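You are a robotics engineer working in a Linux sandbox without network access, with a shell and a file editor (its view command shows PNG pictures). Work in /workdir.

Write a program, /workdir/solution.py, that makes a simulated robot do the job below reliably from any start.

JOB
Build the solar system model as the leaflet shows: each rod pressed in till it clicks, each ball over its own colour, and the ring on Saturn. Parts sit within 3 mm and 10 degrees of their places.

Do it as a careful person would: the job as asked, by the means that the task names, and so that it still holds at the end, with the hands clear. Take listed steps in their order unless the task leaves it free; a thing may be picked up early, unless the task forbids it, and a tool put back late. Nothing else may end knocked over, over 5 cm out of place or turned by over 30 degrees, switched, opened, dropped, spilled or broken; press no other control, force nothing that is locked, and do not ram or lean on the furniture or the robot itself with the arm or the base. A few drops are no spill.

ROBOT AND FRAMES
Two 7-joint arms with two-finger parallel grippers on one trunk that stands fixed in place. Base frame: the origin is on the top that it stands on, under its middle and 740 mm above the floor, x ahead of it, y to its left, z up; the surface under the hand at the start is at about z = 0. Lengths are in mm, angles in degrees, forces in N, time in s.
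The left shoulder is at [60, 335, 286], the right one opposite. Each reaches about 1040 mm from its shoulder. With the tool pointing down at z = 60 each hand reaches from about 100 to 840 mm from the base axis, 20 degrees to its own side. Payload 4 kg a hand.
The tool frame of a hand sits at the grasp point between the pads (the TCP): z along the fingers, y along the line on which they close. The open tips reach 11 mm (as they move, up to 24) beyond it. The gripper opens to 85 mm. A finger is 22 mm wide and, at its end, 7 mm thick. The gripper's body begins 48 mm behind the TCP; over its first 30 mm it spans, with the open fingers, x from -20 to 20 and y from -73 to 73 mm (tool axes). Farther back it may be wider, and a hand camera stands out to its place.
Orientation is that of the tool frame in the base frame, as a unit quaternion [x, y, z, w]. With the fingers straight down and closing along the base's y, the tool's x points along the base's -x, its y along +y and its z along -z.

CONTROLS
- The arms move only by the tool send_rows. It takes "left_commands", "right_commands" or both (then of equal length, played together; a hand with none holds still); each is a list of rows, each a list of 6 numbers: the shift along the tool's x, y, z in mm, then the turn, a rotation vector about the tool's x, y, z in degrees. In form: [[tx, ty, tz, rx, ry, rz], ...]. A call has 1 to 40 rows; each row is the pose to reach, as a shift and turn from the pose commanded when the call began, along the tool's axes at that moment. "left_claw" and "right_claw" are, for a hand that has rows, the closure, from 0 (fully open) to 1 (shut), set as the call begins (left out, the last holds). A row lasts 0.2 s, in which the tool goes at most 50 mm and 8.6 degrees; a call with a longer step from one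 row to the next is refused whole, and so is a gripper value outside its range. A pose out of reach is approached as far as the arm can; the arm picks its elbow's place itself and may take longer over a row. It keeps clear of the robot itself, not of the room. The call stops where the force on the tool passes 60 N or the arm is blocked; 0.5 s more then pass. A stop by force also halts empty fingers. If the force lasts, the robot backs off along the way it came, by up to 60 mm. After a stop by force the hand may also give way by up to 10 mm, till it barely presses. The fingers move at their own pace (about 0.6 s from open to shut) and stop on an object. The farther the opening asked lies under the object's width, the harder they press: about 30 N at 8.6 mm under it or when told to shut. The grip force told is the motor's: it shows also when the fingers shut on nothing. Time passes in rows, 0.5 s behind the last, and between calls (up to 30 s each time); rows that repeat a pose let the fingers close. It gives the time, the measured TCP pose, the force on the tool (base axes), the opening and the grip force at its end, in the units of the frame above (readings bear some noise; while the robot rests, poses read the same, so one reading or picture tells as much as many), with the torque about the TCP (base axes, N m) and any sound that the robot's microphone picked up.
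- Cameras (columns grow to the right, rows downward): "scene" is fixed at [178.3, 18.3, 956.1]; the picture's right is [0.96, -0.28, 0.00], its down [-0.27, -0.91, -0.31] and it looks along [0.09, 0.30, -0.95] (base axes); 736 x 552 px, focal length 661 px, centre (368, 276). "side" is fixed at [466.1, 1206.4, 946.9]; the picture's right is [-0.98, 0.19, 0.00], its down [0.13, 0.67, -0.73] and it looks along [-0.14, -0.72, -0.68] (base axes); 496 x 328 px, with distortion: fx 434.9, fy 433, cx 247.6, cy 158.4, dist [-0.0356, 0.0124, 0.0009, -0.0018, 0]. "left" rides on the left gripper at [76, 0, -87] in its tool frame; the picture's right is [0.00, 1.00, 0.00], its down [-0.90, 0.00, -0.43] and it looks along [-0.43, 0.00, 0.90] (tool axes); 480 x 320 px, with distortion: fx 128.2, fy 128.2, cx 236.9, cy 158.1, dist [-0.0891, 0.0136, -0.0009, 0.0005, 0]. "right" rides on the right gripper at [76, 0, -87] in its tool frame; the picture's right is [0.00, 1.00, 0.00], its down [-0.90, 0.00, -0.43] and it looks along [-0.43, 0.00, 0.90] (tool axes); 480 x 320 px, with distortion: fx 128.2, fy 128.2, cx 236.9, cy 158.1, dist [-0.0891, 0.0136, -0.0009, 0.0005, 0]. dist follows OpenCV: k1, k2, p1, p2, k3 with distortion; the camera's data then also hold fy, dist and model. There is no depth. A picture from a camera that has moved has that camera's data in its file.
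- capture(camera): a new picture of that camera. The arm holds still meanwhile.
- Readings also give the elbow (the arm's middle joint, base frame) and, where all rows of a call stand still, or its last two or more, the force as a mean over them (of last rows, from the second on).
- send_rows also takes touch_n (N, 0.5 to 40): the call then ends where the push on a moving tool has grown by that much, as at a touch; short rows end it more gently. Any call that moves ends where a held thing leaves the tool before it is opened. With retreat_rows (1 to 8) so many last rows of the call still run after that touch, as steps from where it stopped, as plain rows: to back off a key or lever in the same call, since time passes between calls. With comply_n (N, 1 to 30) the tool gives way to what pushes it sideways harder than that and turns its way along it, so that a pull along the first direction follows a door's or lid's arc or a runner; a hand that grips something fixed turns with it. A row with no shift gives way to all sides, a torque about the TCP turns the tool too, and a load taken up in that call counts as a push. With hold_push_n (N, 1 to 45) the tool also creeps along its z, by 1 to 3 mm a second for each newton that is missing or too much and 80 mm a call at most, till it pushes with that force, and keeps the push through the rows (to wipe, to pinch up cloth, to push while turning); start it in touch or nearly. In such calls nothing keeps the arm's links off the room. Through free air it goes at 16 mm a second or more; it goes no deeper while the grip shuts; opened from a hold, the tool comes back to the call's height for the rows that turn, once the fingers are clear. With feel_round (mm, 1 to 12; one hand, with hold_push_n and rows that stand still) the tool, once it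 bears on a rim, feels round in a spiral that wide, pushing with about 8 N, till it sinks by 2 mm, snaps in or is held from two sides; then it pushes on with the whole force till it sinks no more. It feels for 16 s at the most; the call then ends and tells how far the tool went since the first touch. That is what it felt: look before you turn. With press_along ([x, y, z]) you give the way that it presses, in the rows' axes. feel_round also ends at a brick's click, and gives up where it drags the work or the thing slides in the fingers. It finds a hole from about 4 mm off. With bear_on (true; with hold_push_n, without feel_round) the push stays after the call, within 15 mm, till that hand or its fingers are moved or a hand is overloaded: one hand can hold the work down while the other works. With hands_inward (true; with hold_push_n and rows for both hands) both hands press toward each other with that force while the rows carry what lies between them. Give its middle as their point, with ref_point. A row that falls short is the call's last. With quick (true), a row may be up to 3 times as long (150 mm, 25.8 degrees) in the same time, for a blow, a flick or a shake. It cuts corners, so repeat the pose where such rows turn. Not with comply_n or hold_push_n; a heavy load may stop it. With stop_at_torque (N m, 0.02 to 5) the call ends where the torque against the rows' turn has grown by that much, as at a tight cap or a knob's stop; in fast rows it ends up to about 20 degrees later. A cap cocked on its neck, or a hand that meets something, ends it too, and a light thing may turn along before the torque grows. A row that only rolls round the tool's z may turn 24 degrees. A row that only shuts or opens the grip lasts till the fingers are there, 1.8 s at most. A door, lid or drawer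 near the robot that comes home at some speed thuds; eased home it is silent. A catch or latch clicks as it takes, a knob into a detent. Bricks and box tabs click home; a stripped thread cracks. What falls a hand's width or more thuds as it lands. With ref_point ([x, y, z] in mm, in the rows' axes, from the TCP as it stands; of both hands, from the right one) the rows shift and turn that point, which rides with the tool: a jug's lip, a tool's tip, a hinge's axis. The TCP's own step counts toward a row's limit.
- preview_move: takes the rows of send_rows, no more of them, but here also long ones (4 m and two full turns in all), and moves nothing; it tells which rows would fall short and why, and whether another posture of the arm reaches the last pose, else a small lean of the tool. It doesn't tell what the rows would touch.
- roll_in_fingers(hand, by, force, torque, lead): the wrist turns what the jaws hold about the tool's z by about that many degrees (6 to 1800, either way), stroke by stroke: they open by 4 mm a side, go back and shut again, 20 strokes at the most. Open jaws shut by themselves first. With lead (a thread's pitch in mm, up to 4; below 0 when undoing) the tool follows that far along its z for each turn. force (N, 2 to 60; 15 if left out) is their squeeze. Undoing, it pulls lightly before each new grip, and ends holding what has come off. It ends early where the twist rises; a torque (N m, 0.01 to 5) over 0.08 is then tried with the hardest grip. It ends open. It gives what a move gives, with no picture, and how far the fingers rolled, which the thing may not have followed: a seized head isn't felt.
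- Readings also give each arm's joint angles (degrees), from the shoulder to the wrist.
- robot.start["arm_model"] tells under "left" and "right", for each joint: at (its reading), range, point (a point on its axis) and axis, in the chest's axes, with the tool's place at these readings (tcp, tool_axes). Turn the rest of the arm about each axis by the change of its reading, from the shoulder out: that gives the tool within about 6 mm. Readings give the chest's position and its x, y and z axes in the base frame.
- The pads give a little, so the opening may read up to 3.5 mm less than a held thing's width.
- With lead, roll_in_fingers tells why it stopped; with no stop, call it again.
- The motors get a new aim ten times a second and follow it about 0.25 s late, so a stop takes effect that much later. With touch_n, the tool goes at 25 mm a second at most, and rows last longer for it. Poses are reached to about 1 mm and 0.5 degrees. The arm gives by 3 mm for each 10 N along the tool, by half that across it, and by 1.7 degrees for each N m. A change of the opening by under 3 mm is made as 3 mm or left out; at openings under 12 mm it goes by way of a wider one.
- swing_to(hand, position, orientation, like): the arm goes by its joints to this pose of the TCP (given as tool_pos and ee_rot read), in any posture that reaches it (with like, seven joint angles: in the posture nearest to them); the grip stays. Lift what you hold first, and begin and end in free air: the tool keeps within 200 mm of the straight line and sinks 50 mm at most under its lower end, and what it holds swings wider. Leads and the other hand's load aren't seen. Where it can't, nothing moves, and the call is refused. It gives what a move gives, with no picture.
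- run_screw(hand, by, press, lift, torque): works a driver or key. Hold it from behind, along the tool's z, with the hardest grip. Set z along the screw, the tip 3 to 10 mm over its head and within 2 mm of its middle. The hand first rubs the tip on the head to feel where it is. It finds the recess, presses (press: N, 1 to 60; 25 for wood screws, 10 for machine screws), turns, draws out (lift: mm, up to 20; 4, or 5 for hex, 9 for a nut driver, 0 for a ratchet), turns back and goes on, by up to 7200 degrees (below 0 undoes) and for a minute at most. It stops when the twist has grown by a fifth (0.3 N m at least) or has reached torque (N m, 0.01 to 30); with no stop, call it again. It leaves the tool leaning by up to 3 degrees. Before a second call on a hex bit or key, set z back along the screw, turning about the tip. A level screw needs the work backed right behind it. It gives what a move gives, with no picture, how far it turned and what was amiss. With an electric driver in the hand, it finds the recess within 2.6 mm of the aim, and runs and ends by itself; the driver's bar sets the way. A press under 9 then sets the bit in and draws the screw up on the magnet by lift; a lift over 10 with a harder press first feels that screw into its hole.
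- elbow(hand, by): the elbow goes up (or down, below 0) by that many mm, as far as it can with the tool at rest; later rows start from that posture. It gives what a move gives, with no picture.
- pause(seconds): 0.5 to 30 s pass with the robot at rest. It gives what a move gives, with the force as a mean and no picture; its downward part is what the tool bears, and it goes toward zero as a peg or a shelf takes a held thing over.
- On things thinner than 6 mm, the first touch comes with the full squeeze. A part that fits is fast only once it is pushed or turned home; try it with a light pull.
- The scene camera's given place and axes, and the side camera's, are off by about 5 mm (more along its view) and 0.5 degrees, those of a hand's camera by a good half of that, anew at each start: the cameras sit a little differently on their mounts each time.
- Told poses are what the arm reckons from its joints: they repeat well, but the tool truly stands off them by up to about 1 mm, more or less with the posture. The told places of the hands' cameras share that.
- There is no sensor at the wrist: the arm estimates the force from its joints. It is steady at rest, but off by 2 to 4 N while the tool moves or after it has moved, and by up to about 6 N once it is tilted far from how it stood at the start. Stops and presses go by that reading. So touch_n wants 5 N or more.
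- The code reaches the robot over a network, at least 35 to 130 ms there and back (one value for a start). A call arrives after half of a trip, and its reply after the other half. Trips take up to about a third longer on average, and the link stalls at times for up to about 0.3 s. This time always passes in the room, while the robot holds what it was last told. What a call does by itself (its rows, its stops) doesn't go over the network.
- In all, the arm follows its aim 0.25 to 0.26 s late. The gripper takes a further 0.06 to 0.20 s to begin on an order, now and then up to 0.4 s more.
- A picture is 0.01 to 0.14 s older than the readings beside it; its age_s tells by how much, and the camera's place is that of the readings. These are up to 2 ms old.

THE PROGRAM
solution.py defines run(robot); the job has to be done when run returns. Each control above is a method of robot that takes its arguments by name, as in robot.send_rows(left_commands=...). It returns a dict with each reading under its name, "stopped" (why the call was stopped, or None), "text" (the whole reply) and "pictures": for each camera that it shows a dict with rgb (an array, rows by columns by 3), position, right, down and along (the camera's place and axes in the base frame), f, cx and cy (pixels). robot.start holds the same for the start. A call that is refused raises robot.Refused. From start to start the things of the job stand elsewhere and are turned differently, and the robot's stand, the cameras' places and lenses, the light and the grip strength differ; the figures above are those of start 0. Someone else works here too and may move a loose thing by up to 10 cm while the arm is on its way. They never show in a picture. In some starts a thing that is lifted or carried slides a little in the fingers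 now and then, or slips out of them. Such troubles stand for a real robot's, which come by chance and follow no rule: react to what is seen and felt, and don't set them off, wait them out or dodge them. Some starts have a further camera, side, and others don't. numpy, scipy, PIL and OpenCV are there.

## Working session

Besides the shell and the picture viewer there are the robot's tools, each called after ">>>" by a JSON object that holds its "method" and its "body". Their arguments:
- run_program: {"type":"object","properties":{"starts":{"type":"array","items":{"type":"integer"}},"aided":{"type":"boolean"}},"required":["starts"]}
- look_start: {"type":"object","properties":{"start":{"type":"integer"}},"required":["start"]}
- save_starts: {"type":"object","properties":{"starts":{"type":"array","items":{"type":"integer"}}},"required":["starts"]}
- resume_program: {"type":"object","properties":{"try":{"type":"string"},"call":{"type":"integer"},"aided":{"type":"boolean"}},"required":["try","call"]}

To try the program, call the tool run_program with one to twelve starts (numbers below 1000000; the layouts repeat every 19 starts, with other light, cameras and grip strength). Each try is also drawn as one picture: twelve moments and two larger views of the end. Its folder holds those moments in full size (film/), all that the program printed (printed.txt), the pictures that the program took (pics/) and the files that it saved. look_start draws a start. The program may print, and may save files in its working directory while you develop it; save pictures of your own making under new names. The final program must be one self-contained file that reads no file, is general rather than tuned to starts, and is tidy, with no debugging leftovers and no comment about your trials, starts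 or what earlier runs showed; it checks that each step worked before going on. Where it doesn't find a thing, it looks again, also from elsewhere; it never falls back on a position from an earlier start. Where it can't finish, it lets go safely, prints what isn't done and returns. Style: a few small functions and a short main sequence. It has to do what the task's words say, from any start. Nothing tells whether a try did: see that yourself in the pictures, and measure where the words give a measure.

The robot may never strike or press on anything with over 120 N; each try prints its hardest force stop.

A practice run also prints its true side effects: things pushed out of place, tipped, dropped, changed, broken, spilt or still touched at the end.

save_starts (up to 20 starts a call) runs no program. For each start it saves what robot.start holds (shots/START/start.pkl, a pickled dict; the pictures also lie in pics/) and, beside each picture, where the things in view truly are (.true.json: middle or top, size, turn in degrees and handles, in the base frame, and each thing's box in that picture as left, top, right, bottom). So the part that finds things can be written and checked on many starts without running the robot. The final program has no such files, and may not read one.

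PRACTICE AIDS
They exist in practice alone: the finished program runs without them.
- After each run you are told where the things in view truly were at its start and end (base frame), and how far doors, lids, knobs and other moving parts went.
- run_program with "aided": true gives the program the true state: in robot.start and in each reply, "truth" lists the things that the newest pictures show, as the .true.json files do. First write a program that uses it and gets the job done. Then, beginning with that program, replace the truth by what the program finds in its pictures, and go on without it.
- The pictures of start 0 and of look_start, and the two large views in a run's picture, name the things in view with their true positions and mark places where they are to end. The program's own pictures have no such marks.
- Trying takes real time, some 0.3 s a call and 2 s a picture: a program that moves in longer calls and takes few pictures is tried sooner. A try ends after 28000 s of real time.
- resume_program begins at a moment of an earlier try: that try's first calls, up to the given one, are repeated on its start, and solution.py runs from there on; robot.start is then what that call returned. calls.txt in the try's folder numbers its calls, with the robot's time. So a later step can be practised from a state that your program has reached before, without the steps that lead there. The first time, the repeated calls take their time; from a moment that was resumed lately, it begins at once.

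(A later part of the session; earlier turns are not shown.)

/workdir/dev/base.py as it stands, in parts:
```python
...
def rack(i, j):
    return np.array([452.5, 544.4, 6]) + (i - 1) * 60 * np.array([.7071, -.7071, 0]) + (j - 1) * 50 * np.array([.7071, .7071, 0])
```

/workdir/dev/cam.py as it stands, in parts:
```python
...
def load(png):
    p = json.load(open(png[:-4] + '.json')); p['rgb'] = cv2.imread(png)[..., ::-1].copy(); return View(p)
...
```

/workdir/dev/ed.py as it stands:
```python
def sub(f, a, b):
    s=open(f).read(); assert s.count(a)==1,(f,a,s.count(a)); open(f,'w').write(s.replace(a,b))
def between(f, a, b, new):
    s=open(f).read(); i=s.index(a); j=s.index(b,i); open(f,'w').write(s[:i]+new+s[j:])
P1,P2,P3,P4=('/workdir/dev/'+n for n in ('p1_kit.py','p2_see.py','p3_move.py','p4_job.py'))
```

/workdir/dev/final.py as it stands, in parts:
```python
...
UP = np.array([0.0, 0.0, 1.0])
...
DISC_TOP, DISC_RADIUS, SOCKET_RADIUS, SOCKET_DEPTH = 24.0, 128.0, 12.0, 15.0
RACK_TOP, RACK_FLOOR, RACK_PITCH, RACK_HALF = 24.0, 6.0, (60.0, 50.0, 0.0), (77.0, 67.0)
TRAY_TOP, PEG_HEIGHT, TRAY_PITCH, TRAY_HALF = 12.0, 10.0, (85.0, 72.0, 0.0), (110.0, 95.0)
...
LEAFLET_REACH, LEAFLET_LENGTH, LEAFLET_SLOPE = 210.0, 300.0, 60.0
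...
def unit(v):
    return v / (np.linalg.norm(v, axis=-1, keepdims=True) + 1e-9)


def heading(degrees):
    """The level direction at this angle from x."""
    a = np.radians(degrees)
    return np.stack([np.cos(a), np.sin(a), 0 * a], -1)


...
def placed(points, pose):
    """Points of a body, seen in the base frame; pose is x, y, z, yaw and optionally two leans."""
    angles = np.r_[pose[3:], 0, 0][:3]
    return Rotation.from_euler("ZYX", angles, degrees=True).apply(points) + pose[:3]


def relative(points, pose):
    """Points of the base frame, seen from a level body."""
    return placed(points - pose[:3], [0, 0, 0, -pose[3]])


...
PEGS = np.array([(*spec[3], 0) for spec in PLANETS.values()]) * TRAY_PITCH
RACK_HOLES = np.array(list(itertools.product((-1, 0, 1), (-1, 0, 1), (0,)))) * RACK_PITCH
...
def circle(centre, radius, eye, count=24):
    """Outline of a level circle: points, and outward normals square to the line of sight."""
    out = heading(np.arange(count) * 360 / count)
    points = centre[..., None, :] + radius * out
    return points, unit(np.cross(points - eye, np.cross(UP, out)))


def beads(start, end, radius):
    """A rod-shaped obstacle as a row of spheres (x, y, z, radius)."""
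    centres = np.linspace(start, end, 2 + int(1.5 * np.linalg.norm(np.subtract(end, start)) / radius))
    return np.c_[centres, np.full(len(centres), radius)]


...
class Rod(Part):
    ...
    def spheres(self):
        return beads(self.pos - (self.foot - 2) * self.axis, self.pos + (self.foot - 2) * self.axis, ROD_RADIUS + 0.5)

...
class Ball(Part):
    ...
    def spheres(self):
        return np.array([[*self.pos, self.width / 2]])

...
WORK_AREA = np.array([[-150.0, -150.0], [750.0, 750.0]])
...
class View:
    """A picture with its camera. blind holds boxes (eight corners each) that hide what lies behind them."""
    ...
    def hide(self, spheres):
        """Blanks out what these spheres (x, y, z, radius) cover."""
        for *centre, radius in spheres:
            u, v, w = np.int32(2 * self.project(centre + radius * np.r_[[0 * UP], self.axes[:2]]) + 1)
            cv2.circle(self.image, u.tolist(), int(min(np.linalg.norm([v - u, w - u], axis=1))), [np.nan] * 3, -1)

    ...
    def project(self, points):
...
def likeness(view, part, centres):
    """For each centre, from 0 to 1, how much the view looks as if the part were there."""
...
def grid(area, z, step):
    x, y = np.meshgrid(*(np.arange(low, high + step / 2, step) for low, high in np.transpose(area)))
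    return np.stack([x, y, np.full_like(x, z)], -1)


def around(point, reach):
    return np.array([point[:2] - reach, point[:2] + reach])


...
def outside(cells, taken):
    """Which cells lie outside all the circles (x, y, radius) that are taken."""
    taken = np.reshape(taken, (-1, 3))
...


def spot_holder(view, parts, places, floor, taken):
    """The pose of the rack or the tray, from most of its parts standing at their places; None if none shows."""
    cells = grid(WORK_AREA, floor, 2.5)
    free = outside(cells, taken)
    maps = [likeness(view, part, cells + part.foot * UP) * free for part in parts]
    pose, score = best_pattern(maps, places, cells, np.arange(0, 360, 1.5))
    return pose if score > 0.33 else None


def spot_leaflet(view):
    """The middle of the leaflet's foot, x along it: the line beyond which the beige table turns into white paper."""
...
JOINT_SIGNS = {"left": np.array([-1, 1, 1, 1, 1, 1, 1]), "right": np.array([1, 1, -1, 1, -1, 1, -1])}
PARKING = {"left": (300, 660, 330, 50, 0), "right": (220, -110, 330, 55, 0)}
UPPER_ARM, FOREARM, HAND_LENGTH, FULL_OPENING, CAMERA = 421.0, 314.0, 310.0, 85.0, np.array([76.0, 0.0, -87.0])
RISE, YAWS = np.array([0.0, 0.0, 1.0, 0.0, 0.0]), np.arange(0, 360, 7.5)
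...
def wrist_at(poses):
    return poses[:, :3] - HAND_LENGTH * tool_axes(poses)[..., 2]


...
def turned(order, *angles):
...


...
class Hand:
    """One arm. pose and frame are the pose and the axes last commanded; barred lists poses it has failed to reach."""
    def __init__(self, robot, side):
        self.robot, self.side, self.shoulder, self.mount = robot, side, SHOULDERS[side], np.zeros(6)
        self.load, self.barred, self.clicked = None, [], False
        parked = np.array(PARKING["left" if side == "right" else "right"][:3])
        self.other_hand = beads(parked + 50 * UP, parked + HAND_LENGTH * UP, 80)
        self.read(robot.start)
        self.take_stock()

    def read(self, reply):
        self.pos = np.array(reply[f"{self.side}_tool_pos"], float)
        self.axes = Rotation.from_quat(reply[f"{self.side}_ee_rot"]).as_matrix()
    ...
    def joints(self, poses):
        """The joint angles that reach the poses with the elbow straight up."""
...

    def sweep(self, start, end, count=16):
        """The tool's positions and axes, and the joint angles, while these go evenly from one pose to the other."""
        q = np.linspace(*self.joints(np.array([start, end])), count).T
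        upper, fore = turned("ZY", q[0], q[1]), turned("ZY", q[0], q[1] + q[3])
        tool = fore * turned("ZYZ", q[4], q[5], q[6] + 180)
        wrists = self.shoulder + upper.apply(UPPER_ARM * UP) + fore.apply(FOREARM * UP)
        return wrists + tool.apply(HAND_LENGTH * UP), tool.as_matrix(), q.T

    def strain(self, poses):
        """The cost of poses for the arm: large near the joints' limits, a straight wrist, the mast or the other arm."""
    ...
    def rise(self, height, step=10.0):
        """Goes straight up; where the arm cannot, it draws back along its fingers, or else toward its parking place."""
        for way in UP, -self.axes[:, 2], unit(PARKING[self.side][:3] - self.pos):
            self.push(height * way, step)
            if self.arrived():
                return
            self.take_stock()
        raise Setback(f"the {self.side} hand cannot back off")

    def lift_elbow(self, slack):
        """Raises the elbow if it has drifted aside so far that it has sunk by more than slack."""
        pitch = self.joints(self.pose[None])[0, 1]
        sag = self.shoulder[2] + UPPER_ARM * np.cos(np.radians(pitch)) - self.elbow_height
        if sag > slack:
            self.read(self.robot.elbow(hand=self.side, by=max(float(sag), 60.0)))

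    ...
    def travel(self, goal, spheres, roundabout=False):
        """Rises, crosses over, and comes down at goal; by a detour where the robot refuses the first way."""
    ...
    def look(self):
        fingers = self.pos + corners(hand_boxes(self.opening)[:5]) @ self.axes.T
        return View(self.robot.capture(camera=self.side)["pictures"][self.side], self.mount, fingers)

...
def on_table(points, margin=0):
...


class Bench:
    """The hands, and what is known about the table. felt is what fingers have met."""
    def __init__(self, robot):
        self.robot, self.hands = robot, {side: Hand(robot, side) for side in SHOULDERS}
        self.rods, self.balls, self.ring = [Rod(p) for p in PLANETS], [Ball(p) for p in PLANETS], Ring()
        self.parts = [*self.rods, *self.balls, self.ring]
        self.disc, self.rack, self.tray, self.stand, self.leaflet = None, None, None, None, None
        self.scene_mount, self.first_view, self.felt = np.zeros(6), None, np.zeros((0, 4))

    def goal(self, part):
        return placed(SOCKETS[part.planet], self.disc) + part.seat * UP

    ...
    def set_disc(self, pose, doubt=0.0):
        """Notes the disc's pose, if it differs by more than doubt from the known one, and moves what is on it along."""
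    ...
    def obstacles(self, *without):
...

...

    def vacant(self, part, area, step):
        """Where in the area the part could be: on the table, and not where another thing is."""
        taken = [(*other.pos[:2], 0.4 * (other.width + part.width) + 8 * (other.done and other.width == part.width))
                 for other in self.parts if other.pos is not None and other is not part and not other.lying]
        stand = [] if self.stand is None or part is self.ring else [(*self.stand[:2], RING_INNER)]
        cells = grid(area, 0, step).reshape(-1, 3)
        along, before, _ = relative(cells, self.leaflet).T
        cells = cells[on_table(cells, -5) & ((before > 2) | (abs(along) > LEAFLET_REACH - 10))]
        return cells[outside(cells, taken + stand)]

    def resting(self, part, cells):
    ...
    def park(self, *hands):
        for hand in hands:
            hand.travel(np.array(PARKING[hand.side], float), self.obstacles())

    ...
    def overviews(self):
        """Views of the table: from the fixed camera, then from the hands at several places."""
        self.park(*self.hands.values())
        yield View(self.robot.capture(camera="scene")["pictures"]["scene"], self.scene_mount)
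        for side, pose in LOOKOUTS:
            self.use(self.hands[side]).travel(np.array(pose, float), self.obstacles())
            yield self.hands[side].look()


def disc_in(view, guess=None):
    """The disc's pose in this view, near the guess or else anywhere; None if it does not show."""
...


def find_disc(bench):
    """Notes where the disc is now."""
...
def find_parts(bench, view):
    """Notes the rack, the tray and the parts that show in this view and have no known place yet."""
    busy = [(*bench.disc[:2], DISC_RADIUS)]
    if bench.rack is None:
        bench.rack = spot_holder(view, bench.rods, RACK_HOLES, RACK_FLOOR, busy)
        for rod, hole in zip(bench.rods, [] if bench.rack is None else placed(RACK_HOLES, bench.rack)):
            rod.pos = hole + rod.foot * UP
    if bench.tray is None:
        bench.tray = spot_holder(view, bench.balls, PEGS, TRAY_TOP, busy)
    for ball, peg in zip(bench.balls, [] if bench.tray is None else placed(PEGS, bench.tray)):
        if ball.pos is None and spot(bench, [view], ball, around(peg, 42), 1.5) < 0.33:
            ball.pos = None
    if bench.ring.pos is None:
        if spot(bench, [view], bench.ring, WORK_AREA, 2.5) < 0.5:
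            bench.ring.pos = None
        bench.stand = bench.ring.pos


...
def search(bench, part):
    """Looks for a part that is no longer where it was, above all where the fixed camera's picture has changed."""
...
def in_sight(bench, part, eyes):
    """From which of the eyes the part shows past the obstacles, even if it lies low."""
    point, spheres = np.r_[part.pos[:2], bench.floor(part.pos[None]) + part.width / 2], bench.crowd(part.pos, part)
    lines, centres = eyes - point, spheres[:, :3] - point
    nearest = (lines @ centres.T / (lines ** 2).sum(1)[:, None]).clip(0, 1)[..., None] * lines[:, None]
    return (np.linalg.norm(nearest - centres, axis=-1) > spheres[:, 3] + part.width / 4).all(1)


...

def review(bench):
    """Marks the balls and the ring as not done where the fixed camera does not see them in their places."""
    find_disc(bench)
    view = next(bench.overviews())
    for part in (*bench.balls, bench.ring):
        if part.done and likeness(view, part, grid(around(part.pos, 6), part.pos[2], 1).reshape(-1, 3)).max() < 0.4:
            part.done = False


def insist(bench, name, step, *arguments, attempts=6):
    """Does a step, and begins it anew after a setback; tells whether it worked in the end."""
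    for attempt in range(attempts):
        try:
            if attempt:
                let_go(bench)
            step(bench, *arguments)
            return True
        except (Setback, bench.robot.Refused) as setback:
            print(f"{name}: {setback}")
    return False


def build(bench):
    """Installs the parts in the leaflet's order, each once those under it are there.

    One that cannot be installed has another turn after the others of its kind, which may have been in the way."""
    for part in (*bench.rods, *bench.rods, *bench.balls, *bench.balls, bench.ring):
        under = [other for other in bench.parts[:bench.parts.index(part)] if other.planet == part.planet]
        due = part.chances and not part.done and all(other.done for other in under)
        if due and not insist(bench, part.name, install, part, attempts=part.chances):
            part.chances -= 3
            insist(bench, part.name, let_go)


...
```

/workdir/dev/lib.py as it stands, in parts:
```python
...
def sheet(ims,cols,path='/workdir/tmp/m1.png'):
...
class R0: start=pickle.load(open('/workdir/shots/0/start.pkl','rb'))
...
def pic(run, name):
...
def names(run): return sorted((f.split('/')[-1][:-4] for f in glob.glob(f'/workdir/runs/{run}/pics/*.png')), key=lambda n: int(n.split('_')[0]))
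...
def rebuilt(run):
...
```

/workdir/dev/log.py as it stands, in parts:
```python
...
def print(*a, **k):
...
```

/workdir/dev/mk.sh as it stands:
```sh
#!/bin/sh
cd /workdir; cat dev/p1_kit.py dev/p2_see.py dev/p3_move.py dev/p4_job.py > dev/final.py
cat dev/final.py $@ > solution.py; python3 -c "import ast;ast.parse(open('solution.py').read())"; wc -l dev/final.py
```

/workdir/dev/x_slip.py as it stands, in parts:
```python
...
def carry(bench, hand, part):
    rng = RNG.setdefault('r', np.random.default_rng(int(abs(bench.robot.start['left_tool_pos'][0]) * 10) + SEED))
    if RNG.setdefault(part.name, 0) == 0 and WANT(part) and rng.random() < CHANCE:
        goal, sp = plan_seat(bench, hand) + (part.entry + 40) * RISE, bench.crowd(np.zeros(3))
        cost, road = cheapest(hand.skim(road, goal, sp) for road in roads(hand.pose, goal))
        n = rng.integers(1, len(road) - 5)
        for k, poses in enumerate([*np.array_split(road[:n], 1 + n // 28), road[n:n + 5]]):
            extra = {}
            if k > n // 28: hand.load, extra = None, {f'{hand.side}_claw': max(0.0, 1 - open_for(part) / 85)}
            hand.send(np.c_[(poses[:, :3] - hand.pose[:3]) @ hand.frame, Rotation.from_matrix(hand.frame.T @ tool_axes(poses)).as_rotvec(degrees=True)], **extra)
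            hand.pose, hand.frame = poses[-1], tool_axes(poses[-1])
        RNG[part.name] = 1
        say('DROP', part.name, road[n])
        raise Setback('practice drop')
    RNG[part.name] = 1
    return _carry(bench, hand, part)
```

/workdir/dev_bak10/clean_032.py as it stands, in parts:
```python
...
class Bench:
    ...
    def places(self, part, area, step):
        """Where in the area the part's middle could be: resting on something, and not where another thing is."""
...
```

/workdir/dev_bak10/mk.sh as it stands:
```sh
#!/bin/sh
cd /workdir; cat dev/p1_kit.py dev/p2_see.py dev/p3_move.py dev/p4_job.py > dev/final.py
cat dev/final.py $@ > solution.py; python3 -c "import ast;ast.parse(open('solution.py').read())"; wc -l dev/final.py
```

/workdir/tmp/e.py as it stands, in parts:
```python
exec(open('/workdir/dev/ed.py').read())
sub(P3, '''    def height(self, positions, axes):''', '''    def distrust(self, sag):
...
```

```bash
cd /workdir; head -20 runs/049_start319/printed.txt | cut -c1-140; cat > tmp/s1.py <<'E'
exec(open('/workdir/dev/lib.py').read())
for run in ('049_start319','049_start313'):
    b=rebuilt(run); print(run,b.disc,b.rack,b.tray,b.stand,b.leaflet,b.scene_mount,[h.mount.round(1) for h in b.hands.values()]); print([None if p.pos is None else p.pos[:2].round().tolist() for p in b.parts])
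    print(names(run)[:26])
a=pic('049_start319',[n for n in names('049_start319') if 'scene' in n][4])['rgb']; c=pic('049_start313',[n for n in names('049_start313') if 'scene' in n][-1])['rgb']
sheet([np.array(a),np.array(c)],2)
E
python3 tmp/s1.py
```

```text
white rod of neptune: no hand can get at it
white rod of neptune: it is not where it was thought to be
white rod of neptune: it is not where it was thought to be
white rod of neptune: it is not where it was thought to be
white rod of neptune: it is not where it was thought to be
white rod of neptune: it is not where it was thought to be
white rod of uranus: no hand can get at it
white rod of uranus: it is not where it was thought to be
white rod of uranus: it is not where it was thought to be
white rod of uranus: it is not where it was thought to be
white rod of uranus: it is not where it was thought to be
white rod of uranus: it is not where it was thought to be
white rod of mars: no hand can get at it
white rod of mars: it is not where it was thought to be
white rod of mars: it is not where it was thought to be
white rod of mars: it is not where it was thought to be
white rod of mars: it is not where it was thought to be
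white rod of mars: it is not where it was thought to be
grey rod of earth: no hand can get at it
grey rod of earth: it is not where it was thought to be
049_start319 [322.1 281.5  24.  224.3] [655. 100.   6. 309.] [107.5 150.   12.  135. ] [560.  432.5  16.5] [471.8 187.2   0.   48. ] [  5.9 -10.5   2.8   0.    0.    0. ] [array([ 3.2, -2.2, -1.8,  0.1, -0.1, -0.4]), array([-2.1,  0.1,  7.6,  0.1,  0. , -0.1])]
[[578.0, 115.0], [617.0, 147.0], [656.0, 178.0], [616.0, 69.0], [655.0, 100.0], [694.0, 131.0], [654.0, 22.0], [693.0, 53.0], [732.0, 85.0], [47.0, 212.0], [158.0, 202.0], [101.0, 230.0], [166.0, 88.0], [35.0, 153.0], [127.0, 152.0], [54.0, 99.0], [118.0, 40.0], [217.0, 141.0], [560.0, 432.0]]
['000_scene', '000_left', '000_right', '000_side', '005_scene', '006_scene', '009_left', '012_left', '014_left', '017_left', '019_left', '024_right', '026_right', '029_right', '032_right', '035_right', '038_scene', '039_scene', '040_scene', '041_scene', '044_right', '047_scene', '048_scene', '051_right', '055_left', '058_left']
049_start313 [325.1 308.3  24.  231.9] [455.  547.5   6.  315. ] [105.  147.5  12.  136.5] [562.5 437.5  16.5] [446.  156.6   0.   42. ] [16.  15.8 -3.9  0.   0.   0. ] [array([-0.5,  5.8,  2.6,  0.2, -0.3, -0.2]), array([ 0.2, -0.4,  7.9,  0.1,  0. , -0. ])]
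[[377.0, 555.0], [413.0, 590.0], [448.0, 625.0], [420.0, 512.0], [455.0, 548.0], [490.0, 583.0], [462.0, 470.0], [497.0, 505.0], [533.0, 540.0], [48.0, 209.0], [156.0, 200.0], [123.0, 243.0], [167.0, 87.0], [21.0, 170.0], [140.0, 144.0], [60.0, 101.0], [117.0, 38.0], [218.0, 141.0], [562.0, 438.0]]
['000_scene', '000_left', '000_right', '000_side', '005_scene', '006_scene', '009_left', '012_left', '014_left', '017_left', '019_left', '024_right', '026_right', '029_right', '031_right', '034_right', '037_scene', '038_scene', '042_left', '047_left', '050_left', '066_left', '104_left', '107_left', '110_left', '125_left']
```

View /workdir/tmp/m1.png

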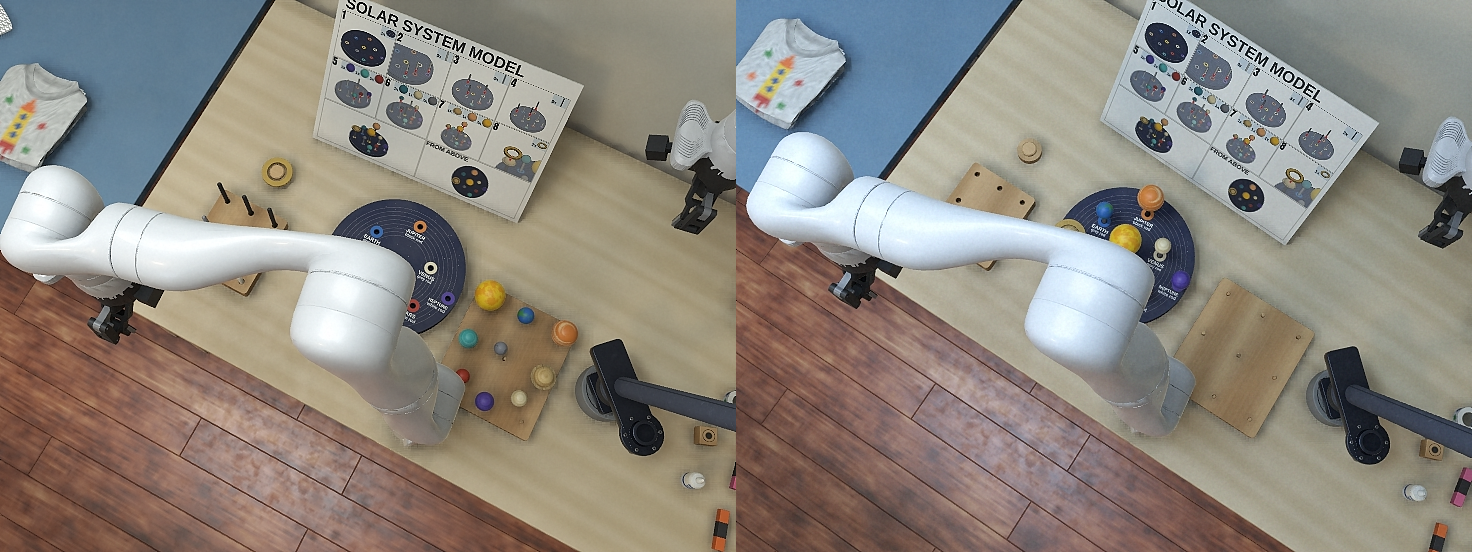

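```bash
cd /workdir; python3 - <<'E'
import glob,json,re
import numpy as np
D={}
for f in glob.glob('runs/*/pics/000_scene.json')+glob.glob('shots/*/pics/*scene.json'):
    s=int(re.search(r'start(\d+)|shots/(\d+)',f).group(1) or re.search(r'shots/(\d+)',f).group(1)); j=json.load(open(f)); D[s]=np.round(j['position']).astype(int).tolist()
print(len(D)); print(' '.join(f'{s}:{p[0]},{p[1]},{p[2]}' for s,p in sorted(D.items(),key=lambda e:e[1][1])))
E
ls shots | wc -l
```

```text
66
308:99,-59,1291 15:171,-35,1311 232:227,7,957 322:135,12,952 2:409,16,950 0:178,18,956 225:203,25,962 314:122,28,949 211:372,32,962 307:275,35,975 237:431,36,953 17:282,37,971 302:173,43,969 233:222,44,972 235:146,47,967 247:433,52,959 106:152,53,965 18:121,57,970 226:180,60,973 13:287,60,976 243:395,63,971 12:134,64,979 303:268,70,990 301:119,73,969 316:100,83,974 7:94,83,979 1:63,83,956 231:219,89,991 305:277,90,990 4:414,93,974 234:136,98,974 10:236,102,990 103:476,123,970 11:392,129,990 5:324,157,996 323:565,172,953 315:191,176,1000 8:539,191,965 238:211,194,1011 321:347,197,1008 244:260,201,1016 304:508,201,978 245:241,218,1015 317:244,228,1016 6:232,228,1012 9:302,241,1018 318:225,248,1058 3:458,252,1004 309:276,253,1021 311:321,255,1021 324:453,258,1000 236:363,259,1011 241:462,310,1000 312:418,316,1003 310:506,337,990 14:499,379,1028 227:477,382,1356 246:744,404,1279 320:482,405,1349 248:492,424,988 313:-6,430,1337 102:556,437,1334 319:-22,445,1322 16:519,464,1341 208:685,469,1291 242:557,476,1004
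19
```

>>> {"method": "save_starts", "body": {"starts": [313,319,401,402,403,404,405,406,407,408,409,410,411,412,413,414,415,416,417,418]}}

```text
shots/313: start.pkl, pics/000_scene.true.json, pics/000_right.true.json, pics/000_left.true.json, pics/000_side.true.json
shots/319: start.pkl, pics/000_scene.true.json, pics/000_right.true.json, pics/000_left.true.json, pics/000_side.true.json
shots/401: start.pkl, pics/000_scene.true.json, pics/000_right.true.json, pics/000_left.true.json, pics/000_side.true.json
shots/402: start.pkl, pics/000_scene.true.json, pics/000_right.true.json, pics/000_left.true.json, pics/000_side.true.json
shots/403: start.pkl, pics/000_scene.true.json, pics/000_right.true.json, pics/000_left.true.json, pics/000_side.true.json
shots/404: start.pkl, pics/000_scene.true.json, pics/000_right.true.json, pics/000_left.true.json, pics/000_side.true.json
shots/405: start.pkl, pics/000_scene.true.json, pics/000_right.true.json, pics/000_left.true.json, pics/000_side.true.json
shots/406: start.pkl, pics/000_scene.true.json, pics/000_right.true.json, pics/000_left.true.json, pics/000_side.true.json
shots/407: start.pkl, pics/000_scene.true.json, pics/000_right.true.json, pics/000_left.true.json, pics/000_side.true.json
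shots/408: start.pkl, pics/000_scene.true.json, pics/000_right.true.json, pics/000_left.true.json, pics/000_side.true.json
shots/409: start.pkl, pics/000_scene.true.json, pics/000_right.true.json, pics/000_left.true.json, pics/000_side.true.json
shots/410: start.pkl, pics/000_scene.true.json, pics/000_right.true.json, pics/000_left.true.json, pics/000_side.true.json
shots/411: start.pkl, pics/000_scene.true.json, pics/000_right.true.json, pics/000_left.true.json, pics/000_side.true.json
shots/412: start.pkl, pics/000_scene.true.json, pics/000_right.true.json, pics/000_left.true.json, pics/000_side.true.json
shots/413: start.pkl, pics/000_scene.true.json, pics/000_right.true.json, pics/000_left.true.json, pics/000_side.true.json
shots/414: start.pkl, pics/000_scene.true.json, pics/000_right.true.json, pics/000_left.true.json, pics/000_side.true.json
shots/415: start.pkl, pics/000_scene.true.json, pics/000_right.true.json, pics/000_left.true.json, pics/000_side.true.json
shots/416: start.pkl, pics/000_scene.true.json, pics/000_right.true.json, pics/000_left.true.json, pics/000_side.true.json
shots/417: start.pkl, pics/000_scene.true.json, pics/000_right.true.json, pics/000_left.true.json, pics/000_side.true.json
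shots/418: start.pkl, pics/000_scene.true.json, pics/000_right.true.json, pics/000_left.true.json, pics/000_side.true.json
```

>>> {"method": "save_starts", "body": {"starts": [419,420,421,422,423,424,425,426,427,428,429,430,431,432,433,434,435,436,437,438]}}

```text
shots/419: start.pkl, pics/000_scene.true.json, pics/000_right.true.json, pics/000_left.true.json, pics/000_side.true.json
shots/420: start.pkl, pics/000_scene.true.json, pics/000_right.true.json, pics/000_left.true.json, pics/000_side.true.json
shots/421: start.pkl, pics/000_scene.true.json, pics/000_right.true.json, pics/000_left.true.json, pics/000_side.true.json
shots/422: start.pkl, pics/000_scene.true.json, pics/000_right.true.json, pics/000_left.true.json, pics/000_side.true.json
shots/423: start.pkl, pics/000_scene.true.json, pics/000_right.true.json, pics/000_left.true.json, pics/000_side.true.json
shots/424: start.pkl, pics/000_scene.true.json, pics/000_right.true.json, pics/000_left.true.json, pics/000_side.true.json
shots/425: start.pkl, pics/000_scene.true.json, pics/000_right.true.json, pics/000_left.true.json, pics/000_side.true.json
shots/426: start.pkl, pics/000_scene.true.json, pics/000_right.true.json, pics/000_left.true.json, pics/000_side.true.json
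shots/427: start.pkl, pics/000_scene.true.json, pics/000_right.true.json, pics/000_left.true.json, pics/000_side.true.json
shots/428: start.pkl, pics/000_scene.true.json, pics/000_right.true.json, pics/000_left.true.json, pics/000_side.true.json
shots/429: start.pkl, pics/000_scene.true.json, pics/000_right.true.json, pics/000_left.true.json, pics/000_side.true.json
shots/430: start.pkl, pics/000_scene.true.json, pics/000_right.true.json, pics/000_left.true.json, pics/000_side.true.json
shots/431: start.pkl, pics/000_scene.true.json, pics/000_right.true.json, pics/000_left.true.json, pics/000_side.true.json
shots/432: start.pkl, pics/000_scene.true.json, pics/000_right.true.json, pics/000_left.true.json, pics/000_side.true.json
shots/433: start.pkl, pics/000_scene.true.json, pics/000_right.true.json, pics/000_left.true.json, pics/000_side.true.json
shots/434: start.pkl, pics/000_scene.true.json, pics/000_right.true.json, pics/000_left.true.json, pics/000_side.true.json
shots/435: start.pkl, pics/000_scene.true.json, pics/000_right.true.json, pics/000_left.true.json, pics/000_side.true.json
shots/436: start.pkl, pics/000_scene.true.json, pics/000_right.true.json, pics/000_left.true.json, pics/000_side.true.json
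shots/437: start.pkl, pics/000_scene.true.json, pics/000_right.true.json, pics/000_left.true.json, pics/000_side.true.json
shots/438: start.pkl, pics/000_scene.true.json, pics/000_right.true.json, pics/000_left.true.json, pics/000_side.true.json
```

```bash
cd /workdir; cat > dev/t_cam.py <<'E'
exec(open('/workdir/dev/lib.py').read())
D={}
for f in glob.glob('runs/*/pics/000_scene.json')+glob.glob('shots/*/pics/*scene.json'):
    m=re.search(r'(?:start|shots/)(\d+)',f); D[int(m[1])]=np.array(json.load(open(f))['position'])
b=Bench(R0)
def arm(h,pose):
    swing,pitch=h.joints(pose[None])[0,:2]
    elbow,wrist=h.shoulder+turned("ZY",swing,pitch).apply(UPPER_ARM*UP),wrist_at(pose[None])[0]
    return np.concatenate([beads(a,c,60) for a,c in ((h.shoulder,elbow),(elbow,wrist),(wrist,pose[:3]))])
def seen(points,eye,spheres):
    lines,centres=points-eye,spheres[:,:3]-eye
    nearest=(lines@centres.T/(lines**2).sum(1)[:,None]).clip(0,1)[...,None]*lines[:,None]
    return (np.linalg.norm(nearest-centres,axis=-1)>spheres[:,3]).all(1)
G={'rack':placed(RACK_HOLES,[452.5,544.4,50,315]),'tray':placed(PEGS,[106,148,25,135]),'disc':np.concatenate([r*heading(np.arange(0,360,30.)) for r in (60,120,150)])+[333,330,24],'ring':np.array([[562,435,17.]])}
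if __name__=='__main__':
  for s,e in sorted(D.items(),key=lambda e:e[1][1]):
    o=[]
    for P in eval(sys.argv[1]):
        sp=np.r_[arm(b.hands['left'],np.array(P,float)),arm(b.hands['right'],np.array(PARKING['right'],float))]
        o.append(' '.join(f'{k[:2]}{1-seen(g,e,sp).mean():.2f}' for k,g in G.items() if not seen(g,e,sp).all()))
    if o[0] or s>400 and e[2]>1100: print(s,e.round(),' | '.join(o))
  for P in eval(sys.argv[1]): print(P,b.hands['left'].joints(np.array([P],float)),b.hands['left'].strain(np.array([P],float)))
E
python3 dev/t_cam.py "[(300,660,330,50,0),(60,740,330,90,0),(60,900,330,90,0),(-80,720,330,110,0),(-200,650,330,130,0),(350,50,420,-45,0)]"
```

```text
436 [ 356.   27. 1335.]  |  |  |  |  | tr0.67 di0.28
427 [ 518.  328. 1351.]  |  |  |  |  | 
418 [ 542.  419. 1340.]  |  |  |  |  | 
420 [-189.  422. 1267.] ra0.67 tr0.11 di0.78 ri1.00 | ra0.67 tr0.11 di0.61 | tr0.11 di0.17 | tr0.11 di0.47 | tr0.11 di0.39 | tr0.22 di0.39
421 [-123.  429. 1299.] ra1.00 tr0.11 di0.78 ri1.00 | ra0.11 tr0.11 di0.42 | tr0.11 di0.06 | tr0.11 di0.25 | tr0.11 di0.11 | tr0.33 di0.36
313 [  -6.  430. 1337.] ra0.67 tr0.11 di0.47 | tr0.11 di0.08 | tr0.11 | tr0.11 | tr0.11 | tr0.56 di0.14
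401 [ 542.  430. 1337.]  |  |  |  |  | 
319 [ -22.  445. 1322.] ra0.78 tr0.11 di0.58 | tr0.11 di0.17 | tr0.11 | tr0.11 | tr0.11 | tr0.56 di0.14
415 [-150.  519. 1284.] ra0.67 tr0.11 di0.83 ri1.00 | ra0.11 tr0.11 di0.75 | tr0.11 di0.17 | tr0.11 di0.47 | tr0.22 di0.28 | tr0.33 di0.19
408 [344. 602. 985.] tr0.11 |  |  |  |  | tr0.11
(300, 660, 330, 50, 0) [[53.6 13.1  0.  87.2 -0.  79.7  3.6]] [0.]
(60, 740, 330, 90, 0) [[90.  13.2  0.  87.1  0.  79.7 -0. ]] [0.]
(60, 900, 330, 90, 0) [[90.  36.7  0.  50.4 -0.  93.  -0. ]] [0.]
(-80, 720, 330, 110, 0) [[110.   13.8   0.   86.2   0.   79.9  -0. ]] [25.]
(-200, 650, 330, 130, 0) [[129.5  13.6   0.   86.5   0.   79.9  -0.5]] [97.7]
(350, 50, 420, -45, 0) [[-44.5  13.   -0.   70.9  -0.   96.2   0.5]] [0.]
```

```bash
cd /workdir; cat > tmp/s1.py <<'E'
exec(open('/workdir/dev/lib.py').read())
ims=[]
for s,c in ((420,'scene'),(415,'scene'),(408,'scene'),(436,'scene'),(418,'scene'),(427,'scene')):
    p=pickle.load(open(f'shots/{s}/start.pkl','rb'))['pictures'][c]; v=View(p); im=np.array(p['rgb'])[...,:3].copy()
    for z,col in ((-740,(255,255,0)),(0,(0,255,0))):
        for u in v.project(np.array([60,900,z])+150*heading(np.arange(0,360,10.))): cv2.circle(im,np.int32(u).tolist(),2,col,-1)
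    cv2.putText(im,str(s),(3,24),0,.9,(255,0,255),2); ims.append(cv2.resize(im,(490,368),interpolation=cv2.INTER_AREA))
sheet(ims,3)
S=[pickle.load(open(f,'rb')) for f in glob.glob('shots/*/start.pkl')]
P=np.array([s['pictures']['side']['position'] for s in S if 'side' in s['pictures']]); print(len(P),P.min(0),P.max(0)); d=np.linalg.norm(P-[60,900,600],axis=1); print(P[d.argsort()[:4]],np.sort(d)[:4])
T=np.array([s['left_tool_pos'] for s in S]); print(T.min(0),T.max(0))
E
python3 tmp/s1.py
```

```text
59 [-1046.6     4.6   388.3] [ 728.2 1545.  1470.7]
[[ 269.7 1004.   658.5]
 [ 258.7  936.7  752.1]
 [ 314.6  970.4  710.8]
 [ 314.5 1000.1  688.5]] [241.3 252.9 286.5 287.4]
[165.3 440.2 245.4] [517.1 653.1 353.4]
```

View /workdir/tmp/m1.png

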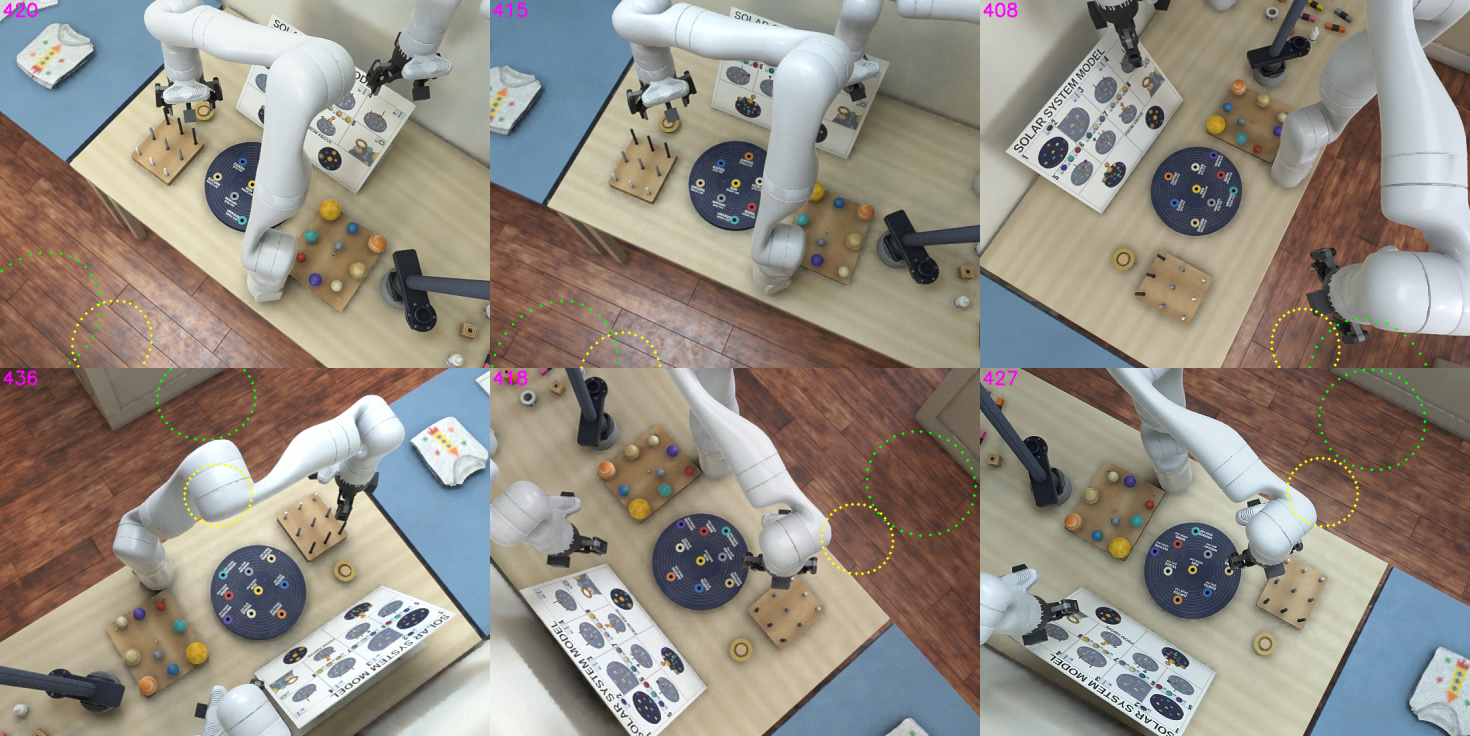

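```bash
cd /workdir; cp -r dev dev_bak11; python3 - <<'E'
exec(open('/workdir/dev/ed.py').read())
sub(P2,'''def spot_holder(view, parts, places, floor, taken):
    """The pose of the rack or the tray, from most of its parts standing at their places; None if none shows."""
    cells = grid(WORK_AREA, floor, 2.5)
    free = outside(cells, taken)
    maps =''','''def unobstructed(start, ends, spheres):
    """Which of the lines from start to the ends pass all the spheres."""
    lines, centres = ends - start, spheres[:, :3] - start
    nearest = (lines @ centres.T / (lines ** 2).sum(1)[:, None]).clip(0, 1)[..., None] * lines[:, None]
    return (np.linalg.norm(nearest - centres, axis=-1) > spheres[:, 3]).all(1)


def spot_holder(view, parts, places, floor, allowed):
    """The pose of the rack or the tray, from most of its parts standing at allowed places; None if none shows."""
    cells = grid(WORK_AREA, floor, 2.5)
    free = allowed(cells.reshape(-1, 3)).reshape(cells.shape[:2])
    maps =''')
sub(P3,'''PARKING = {"left": (300, 660, 330, 50, 0), "right": (220, -110, 330, 55, 0)}
''','''PARKING = {"left": [(300, 660, 330, 50, 0), (60, 900, 330, 90, 0)], "right": [(220, -110, 330, 55, 0)]}
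TABLE_MIDDLE = np.linspace((100, 130, DISC_TOP), (500, 530, DISC_TOP), 20)
''')
sub(P3,'''        self.load, self.barred, self.clicked = None, [], False
        parked = np.array(PARKING["left" if side == "right" else "right"][:3])
        self.other_hand = beads(parked + 50 * UP, parked + HAND_LENGTH * UP, 80)
''','''        self.load, self.barred, self.clicked, self.other_hand = None, [], False, None
        eye, poses = np.array(robot.start["pictures"]["scene"]["position"]), np.array(PARKING[side], float)
        self.parking = max(poses, key=lambda pose: unobstructed(eye, TABLE_MIDDLE, self.spheres(pose)).sum())
''')
sub(P3,'''    """One arm. pose and frame are the pose and the axes last commanded; barred lists poses it has failed to reach."""
''','''    """One arm. pose and frame are the pose and the axes last commanded; barred lists poses it has failed to reach.

    It parks where it hides least from the fixed camera. other_hand holds spheres round the other one, parked."""
''')
sub(P3,'unit(PARKING[self.side][:3] - self.pos)','unit(self.parking[:3] - self.pos)')
sub(P3,'''    def sweep(self, start, end, count=16):''','''    def elbow(self, pose):
        return self.shoulder + turned("ZY", *self.joints(pose[None])[0, :2]).apply(UPPER_ARM * UP)

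    def spheres(self, pose):
        """The whole arm in this pose."""
        chain = self.shoulder * [1, 1, 0], self.shoulder, self.elbow(pose), wrist_at(pose[None])[0], pose[:3]
        return np.concatenate([beads(*link) for link in zip(chain, chain[1:], (46, 58, 55, 50))])

    def sweep(self, start, end, count=16):''')
sub(P3,'''        pitch = self.joints(self.pose[None])[0, 1]
        sag = self.shoulder[2] + UPPER_ARM * np.cos(np.radians(pitch)) - self.elbow_height
''','''        sag = self.elbow(self.pose)[2] - self.elbow_height
''')
sub(P4,'''        self.rods, self.balls, self.ring = [''','''        for hand, other in itertools.permutations(self.hands.values()):
            hand.other_hand = beads(other.parking[:3] + 50 * UP, other.parking[:3] + HAND_LENGTH * UP, 80)
        self.rods, self.balls, self.ring = [''')
sub(P4,'hand.travel(np.array(PARKING[hand.side], float), self.obstacles())','hand.travel(hand.parking, self.obstacles())')
sub(P4,'''        yield View(self.robot.capture(camera="scene")["pictures"]["scene"], self.scene_mount)
''','''        view = View(self.robot.capture(camera="scene")["pictures"]["scene"], self.scene_mount)
        for hand in self.hands.values():
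            view.hide(hand.spheres(hand.parking))
        yield view
''')
sub(P4,'''    def vacant(self, part, area, step):''','''    def in_the_open(self, cells):
        """Which cells are on the table and not behind the leaflet's foot."""
        along, before, _ = relative(cells, self.leaflet).T
        return on_table(cells, -5) & ((before > 2) | (abs(along) > LEAFLET_REACH - 10))

    def beside_the_disc(self, cells):
        return self.in_the_open(cells) & outside(cells, [(*self.disc[:2], DISC_RADIUS)])

    def vacant(self, part, area, step):''')
sub(P4,'''        along, before, _ = relative(cells, self.leaflet).T
        cells = cells[on_table(cells, -5) & ((before > 2) | (abs(along) > LEAFLET_REACH - 10))]
        return cells[outside(cells, taken + stand)]
''','''        return cells[self.in_the_open(cells) & outside(cells, taken + stand)]
''')
sub(P4,'''    busy = [(*bench.disc[:2], DISC_RADIUS)]
''','')
sub(P4,'RACK_HOLES, RACK_FLOOR, busy)','RACK_HOLES, RACK_FLOOR, bench.beside_the_disc)')
sub(P4,'PEGS, TRAY_TOP, busy)','PEGS, TRAY_TOP, bench.beside_the_disc)')
sub(P4,'''    lines, centres = eyes - point, spheres[:, :3] - point
    nearest = (lines @ centres.T / (lines ** 2).sum(1)[:, None]).clip(0, 1)[..., None] * lines[:, None]
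    return (np.linalg.norm(nearest - centres, axis=-1) > spheres[:, 3] + part.width / 4).all(1)
''','''    return unobstructed(point, eyes, spheres + [0, 0, 0, part.width / 4])
''')
between(P4,'def review(bench):','def insist(','''def shows(view, part):
    return likeness(view, part, grid(around(part.pos, 6), part.pos[2], 1).reshape(-1, 3)).max() > 0.4


def review(bench):
    """Marks the balls and the ring as not done where no camera sees them in their places."""
    find_disc(bench)
    unseen = [part for part in (*bench.balls, bench.ring) if part.done]
    for view in bench.overviews():
        unseen = [part for part in unseen if not shows(view, part)]
        if not unseen:
            break
    for part in unseen:
        part.done = False


''')
sub(P4,'''        due = part.chances and not part.done and all(other.done for other in under)
        if due and not insist(bench, part.name, install, part, attempts=part.chances):
            part.chances -= 3
''','''        due = bench.patience and part.chances and not part.done and all(other.done for other in under)
        if due and not insist(bench, part.name, install, part, attempts=part.chances):
            bench.patience, part.chances = bench.patience - 1, part.chances - 3
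''')
sub(P4,'''    """The hands, and what is known about the table. felt is what fingers have met."""''','''    """The hands, and what is known about the table.

    felt is what fingers have met; patience is how many more turns of the parts may fail before the work ends."""''')
sub(P4,'self.scene_mount, self.first_view, self.felt = np.zeros(6), None, np.zeros((0, 4))','self.scene_mount, self.first_view, self.felt, self.patience = np.zeros(6), None, np.zeros((0, 4)), 4')
E
sh dev/mk.sh; python3 dev/lint.py | cut -c1-200
cat > tmp/s1.py <<'E'
exec(open('/workdir/dev/lib.py').read())
D={}
for f in glob.glob('runs/*/pics/000_scene.json')+glob.glob('shots/*/pics/*scene.json'):
    m=re.search(r'(?:start|shots/)(\d+)',f); D[int(m[1])]=json.load(open(f))
def bench_for(s):
    class R: start=dict(R0.start,pictures={'scene':D[s]})
    return Bench(R)
print('far parking:',[s for s in D if bench_for(s).hands['left'].parking[1]>700])
ims=[]
for run in sorted(r.split('/')[-1] for r in glob.glob('runs/049_*')+glob.glob('runs/043_*')):
    s=int(run[-3:]); b=bench_for(s); b.hands['left'].parking=np.array(PARKING['left'][0],float)
    v=View(pic(run,[n for n in names(run) if 'scene' in n][2]))
    for h in b.hands.values(): v.hide(h.spheres(h.parking))
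    d=disc_in(v); b.set_disc(d); b.leaflet=spot_leaflet(v); find_parts(b,v)
    print(s,b.disc.round(),b.rack,b.tray,[p.name for p in b.parts[8:] if p.pos is None])
    if s in (319,308,316,320,323,310): ims.append(cv2.resize(np.uint8(np.nan_to_num(v.image,nan=0)*.6+.4*cv2.resize(np.array(pic(run,[n for n in names(run) if 'scene' in n][2])['rgb']),None,fx=2,fy=2)),(490,368),interpolation=cv2.INTER_AREA))
sheet(ims,3)
E
time python3 tmp/s1.py
```

```text
1684 dev/final.py
unused ['run', '_']
attitudes {'roughly_known'}
body {'eye'}
long [] ['    def in_the_open(self, cells):', '        return self.in_the_open(cells) & outside(cells, [(*self.disc[:2], DISC_RADIUS)])', '        return cells[self.in_the_open(cells) & outside(cells,
far parking: [313, 319, 415, 421, 420]
301 [319. 321.  24. 228.] [455. 545.   6. 315.] [105. 145.  12. 135.] []
302 [357. 369.  24. 223.] [465.  552.5   6.  315. ] [117.5 152.5  12.  135. ] []
303 [341. 329.  24. 239.] [455.  542.5   6.  315. ] [105. 145.  12. 135.] []
304 [349. 314.  24. 217.] [462.5 545.    6.  315. ] [115.  152.5  12.  135. ] []
305 [335. 308.  24. 238.] [445. 550.   6. 315.] [107.5 152.5  12.  135. ] []
307 [348. 303.  24. 238.] [455.  542.5   6.  315. ] [107.5 147.5  12.  135. ] []
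308 [335. 317.  24. 230.] [447.5 537.5   6.  313.5] [100.  142.5  12.  135. ] []
309 [328. 347.  24. 233.] [455. 530.   6. 315.] [107.5 135.   12.  135. ] []
310 [301. 371.  24. 220.] [442.5 552.5   6.  313.5] [ 87.5 155.   12.  135. ] []
311 [322. 366.  24. 230.] [442.5 545.    6.  315. ] [ 95. 150.  12. 135.] []
312 [316. 337.  24. 223.] [447.5 542.5   6.  315. ] [100. 145.  12. 135.] []
313 [344. 321.  24. 232.] [475. 560.   6. 315.] [127.5 162.5  12.  135. ] []
314 [345. 318.  24. 212.] [445.  537.5   6.  315. ] [102.5 145.   12.  135. ] []
315 [323. 355.  24. 220.] [452.5 547.5   6.  315. ] [110.  152.5  12.  135. ] []
316 [305. 306.  24. 220.] [437.5 547.5   6.  316.5] [ 97.5 150.   12.  135. ] []
317 [324. 358.  24. 227.] [450.  532.5   6.  315. ] [107.5 135.   12.  135. ] []
318 [368. 325.  24. 225.] [452.5 537.5   6.  315. ] [112.5 140.   12.  135. ] []
319 [317. 289.  24. 224.] None [100. 160.  12. 135.] ['black rod of sun']
320 [316. 332.  24. 229.] [450. 555.   6. 315.] [105. 155.  12. 135.] []
321 [344. 359.  24. 223.] [450. 540.   6. 315.] [102.5 142.5  12.  136.5] []
322 [333. 338.  24. 239.] [445.  547.5   6.  315. ] [ 97.5 152.5  12.  135. ] []
323 [338. 308.  24. 216.] [450.  542.5   6.  315. ] [ 97.5 145.   12.  135. ] []
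324 [330. 297.  24. 237.] [447.5 537.5   6.  315. ] [ 95. 145.  12. 135.] []
real	3m23.742s
user	4m3.651s
sys	0m14.962s
```

View /workdir/tmp/m1.png

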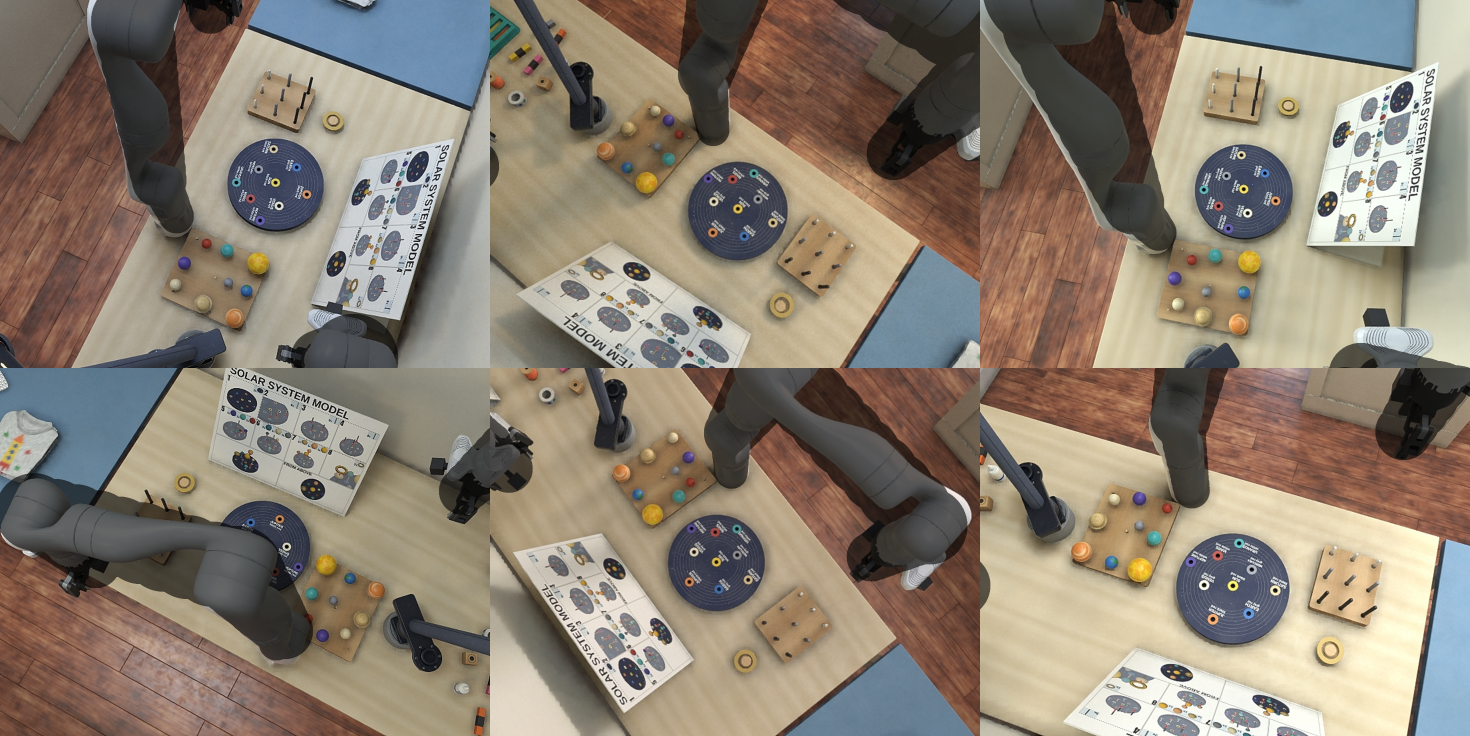

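```bash
cd /workdir; cp solution.py dev/clean_050.py; cmp solution.py dev/final.py && echo clean; cat > dev/t_shots.py <<'E'
exec(open('/workdir/dev/lib.py').read())
for s in sys.argv[1:]:
    class R: start=pickle.load(open(f'/workdir/shots/{s}/start.pkl','rb'))
    T={t['name']:t for f in glob.glob(f'/workdir/shots/{s}/pics/*.true.json') for t in json.load(open(f))['things']}
    b=Bench(R); v=View(R.start['pictures']['scene'])
    for h in b.hands.values(): v.hide(h.spheres(h.pose))
    d=disc_in(v); t=np.r_[T['orbit disc']['centre'][:2],24,T['orbit disc']['yaw']]; off=np.zeros(2) if d is None else d[:2]-t[:2]
    b.set_disc(t if d is None else d); b.leaflet=spot_leaflet(v); find_parts(b,v)
    bad=[(p.name,None if p.pos is None else p.pos.round()) for p in b.parts[9:] if p.pos is None or np.linalg.norm(p.pos[:2]-off-T['planet ring' if p.name=='ring' else p.name]['centre'][:2])>14]
    print(s,None if d is None else off.round(),'rack',None if b.rack is None else (b.rack[:2]-off-[452.5,544.4]).round(),'leaf',b.leaflet.round(),bad,flush=True)
E
(OMP_NUM_THREADS=1 nice python3 dev/t_shots.py $(seq 401 438) > tmp/shots.txt 2>&1 &)
```

```text
clean
```

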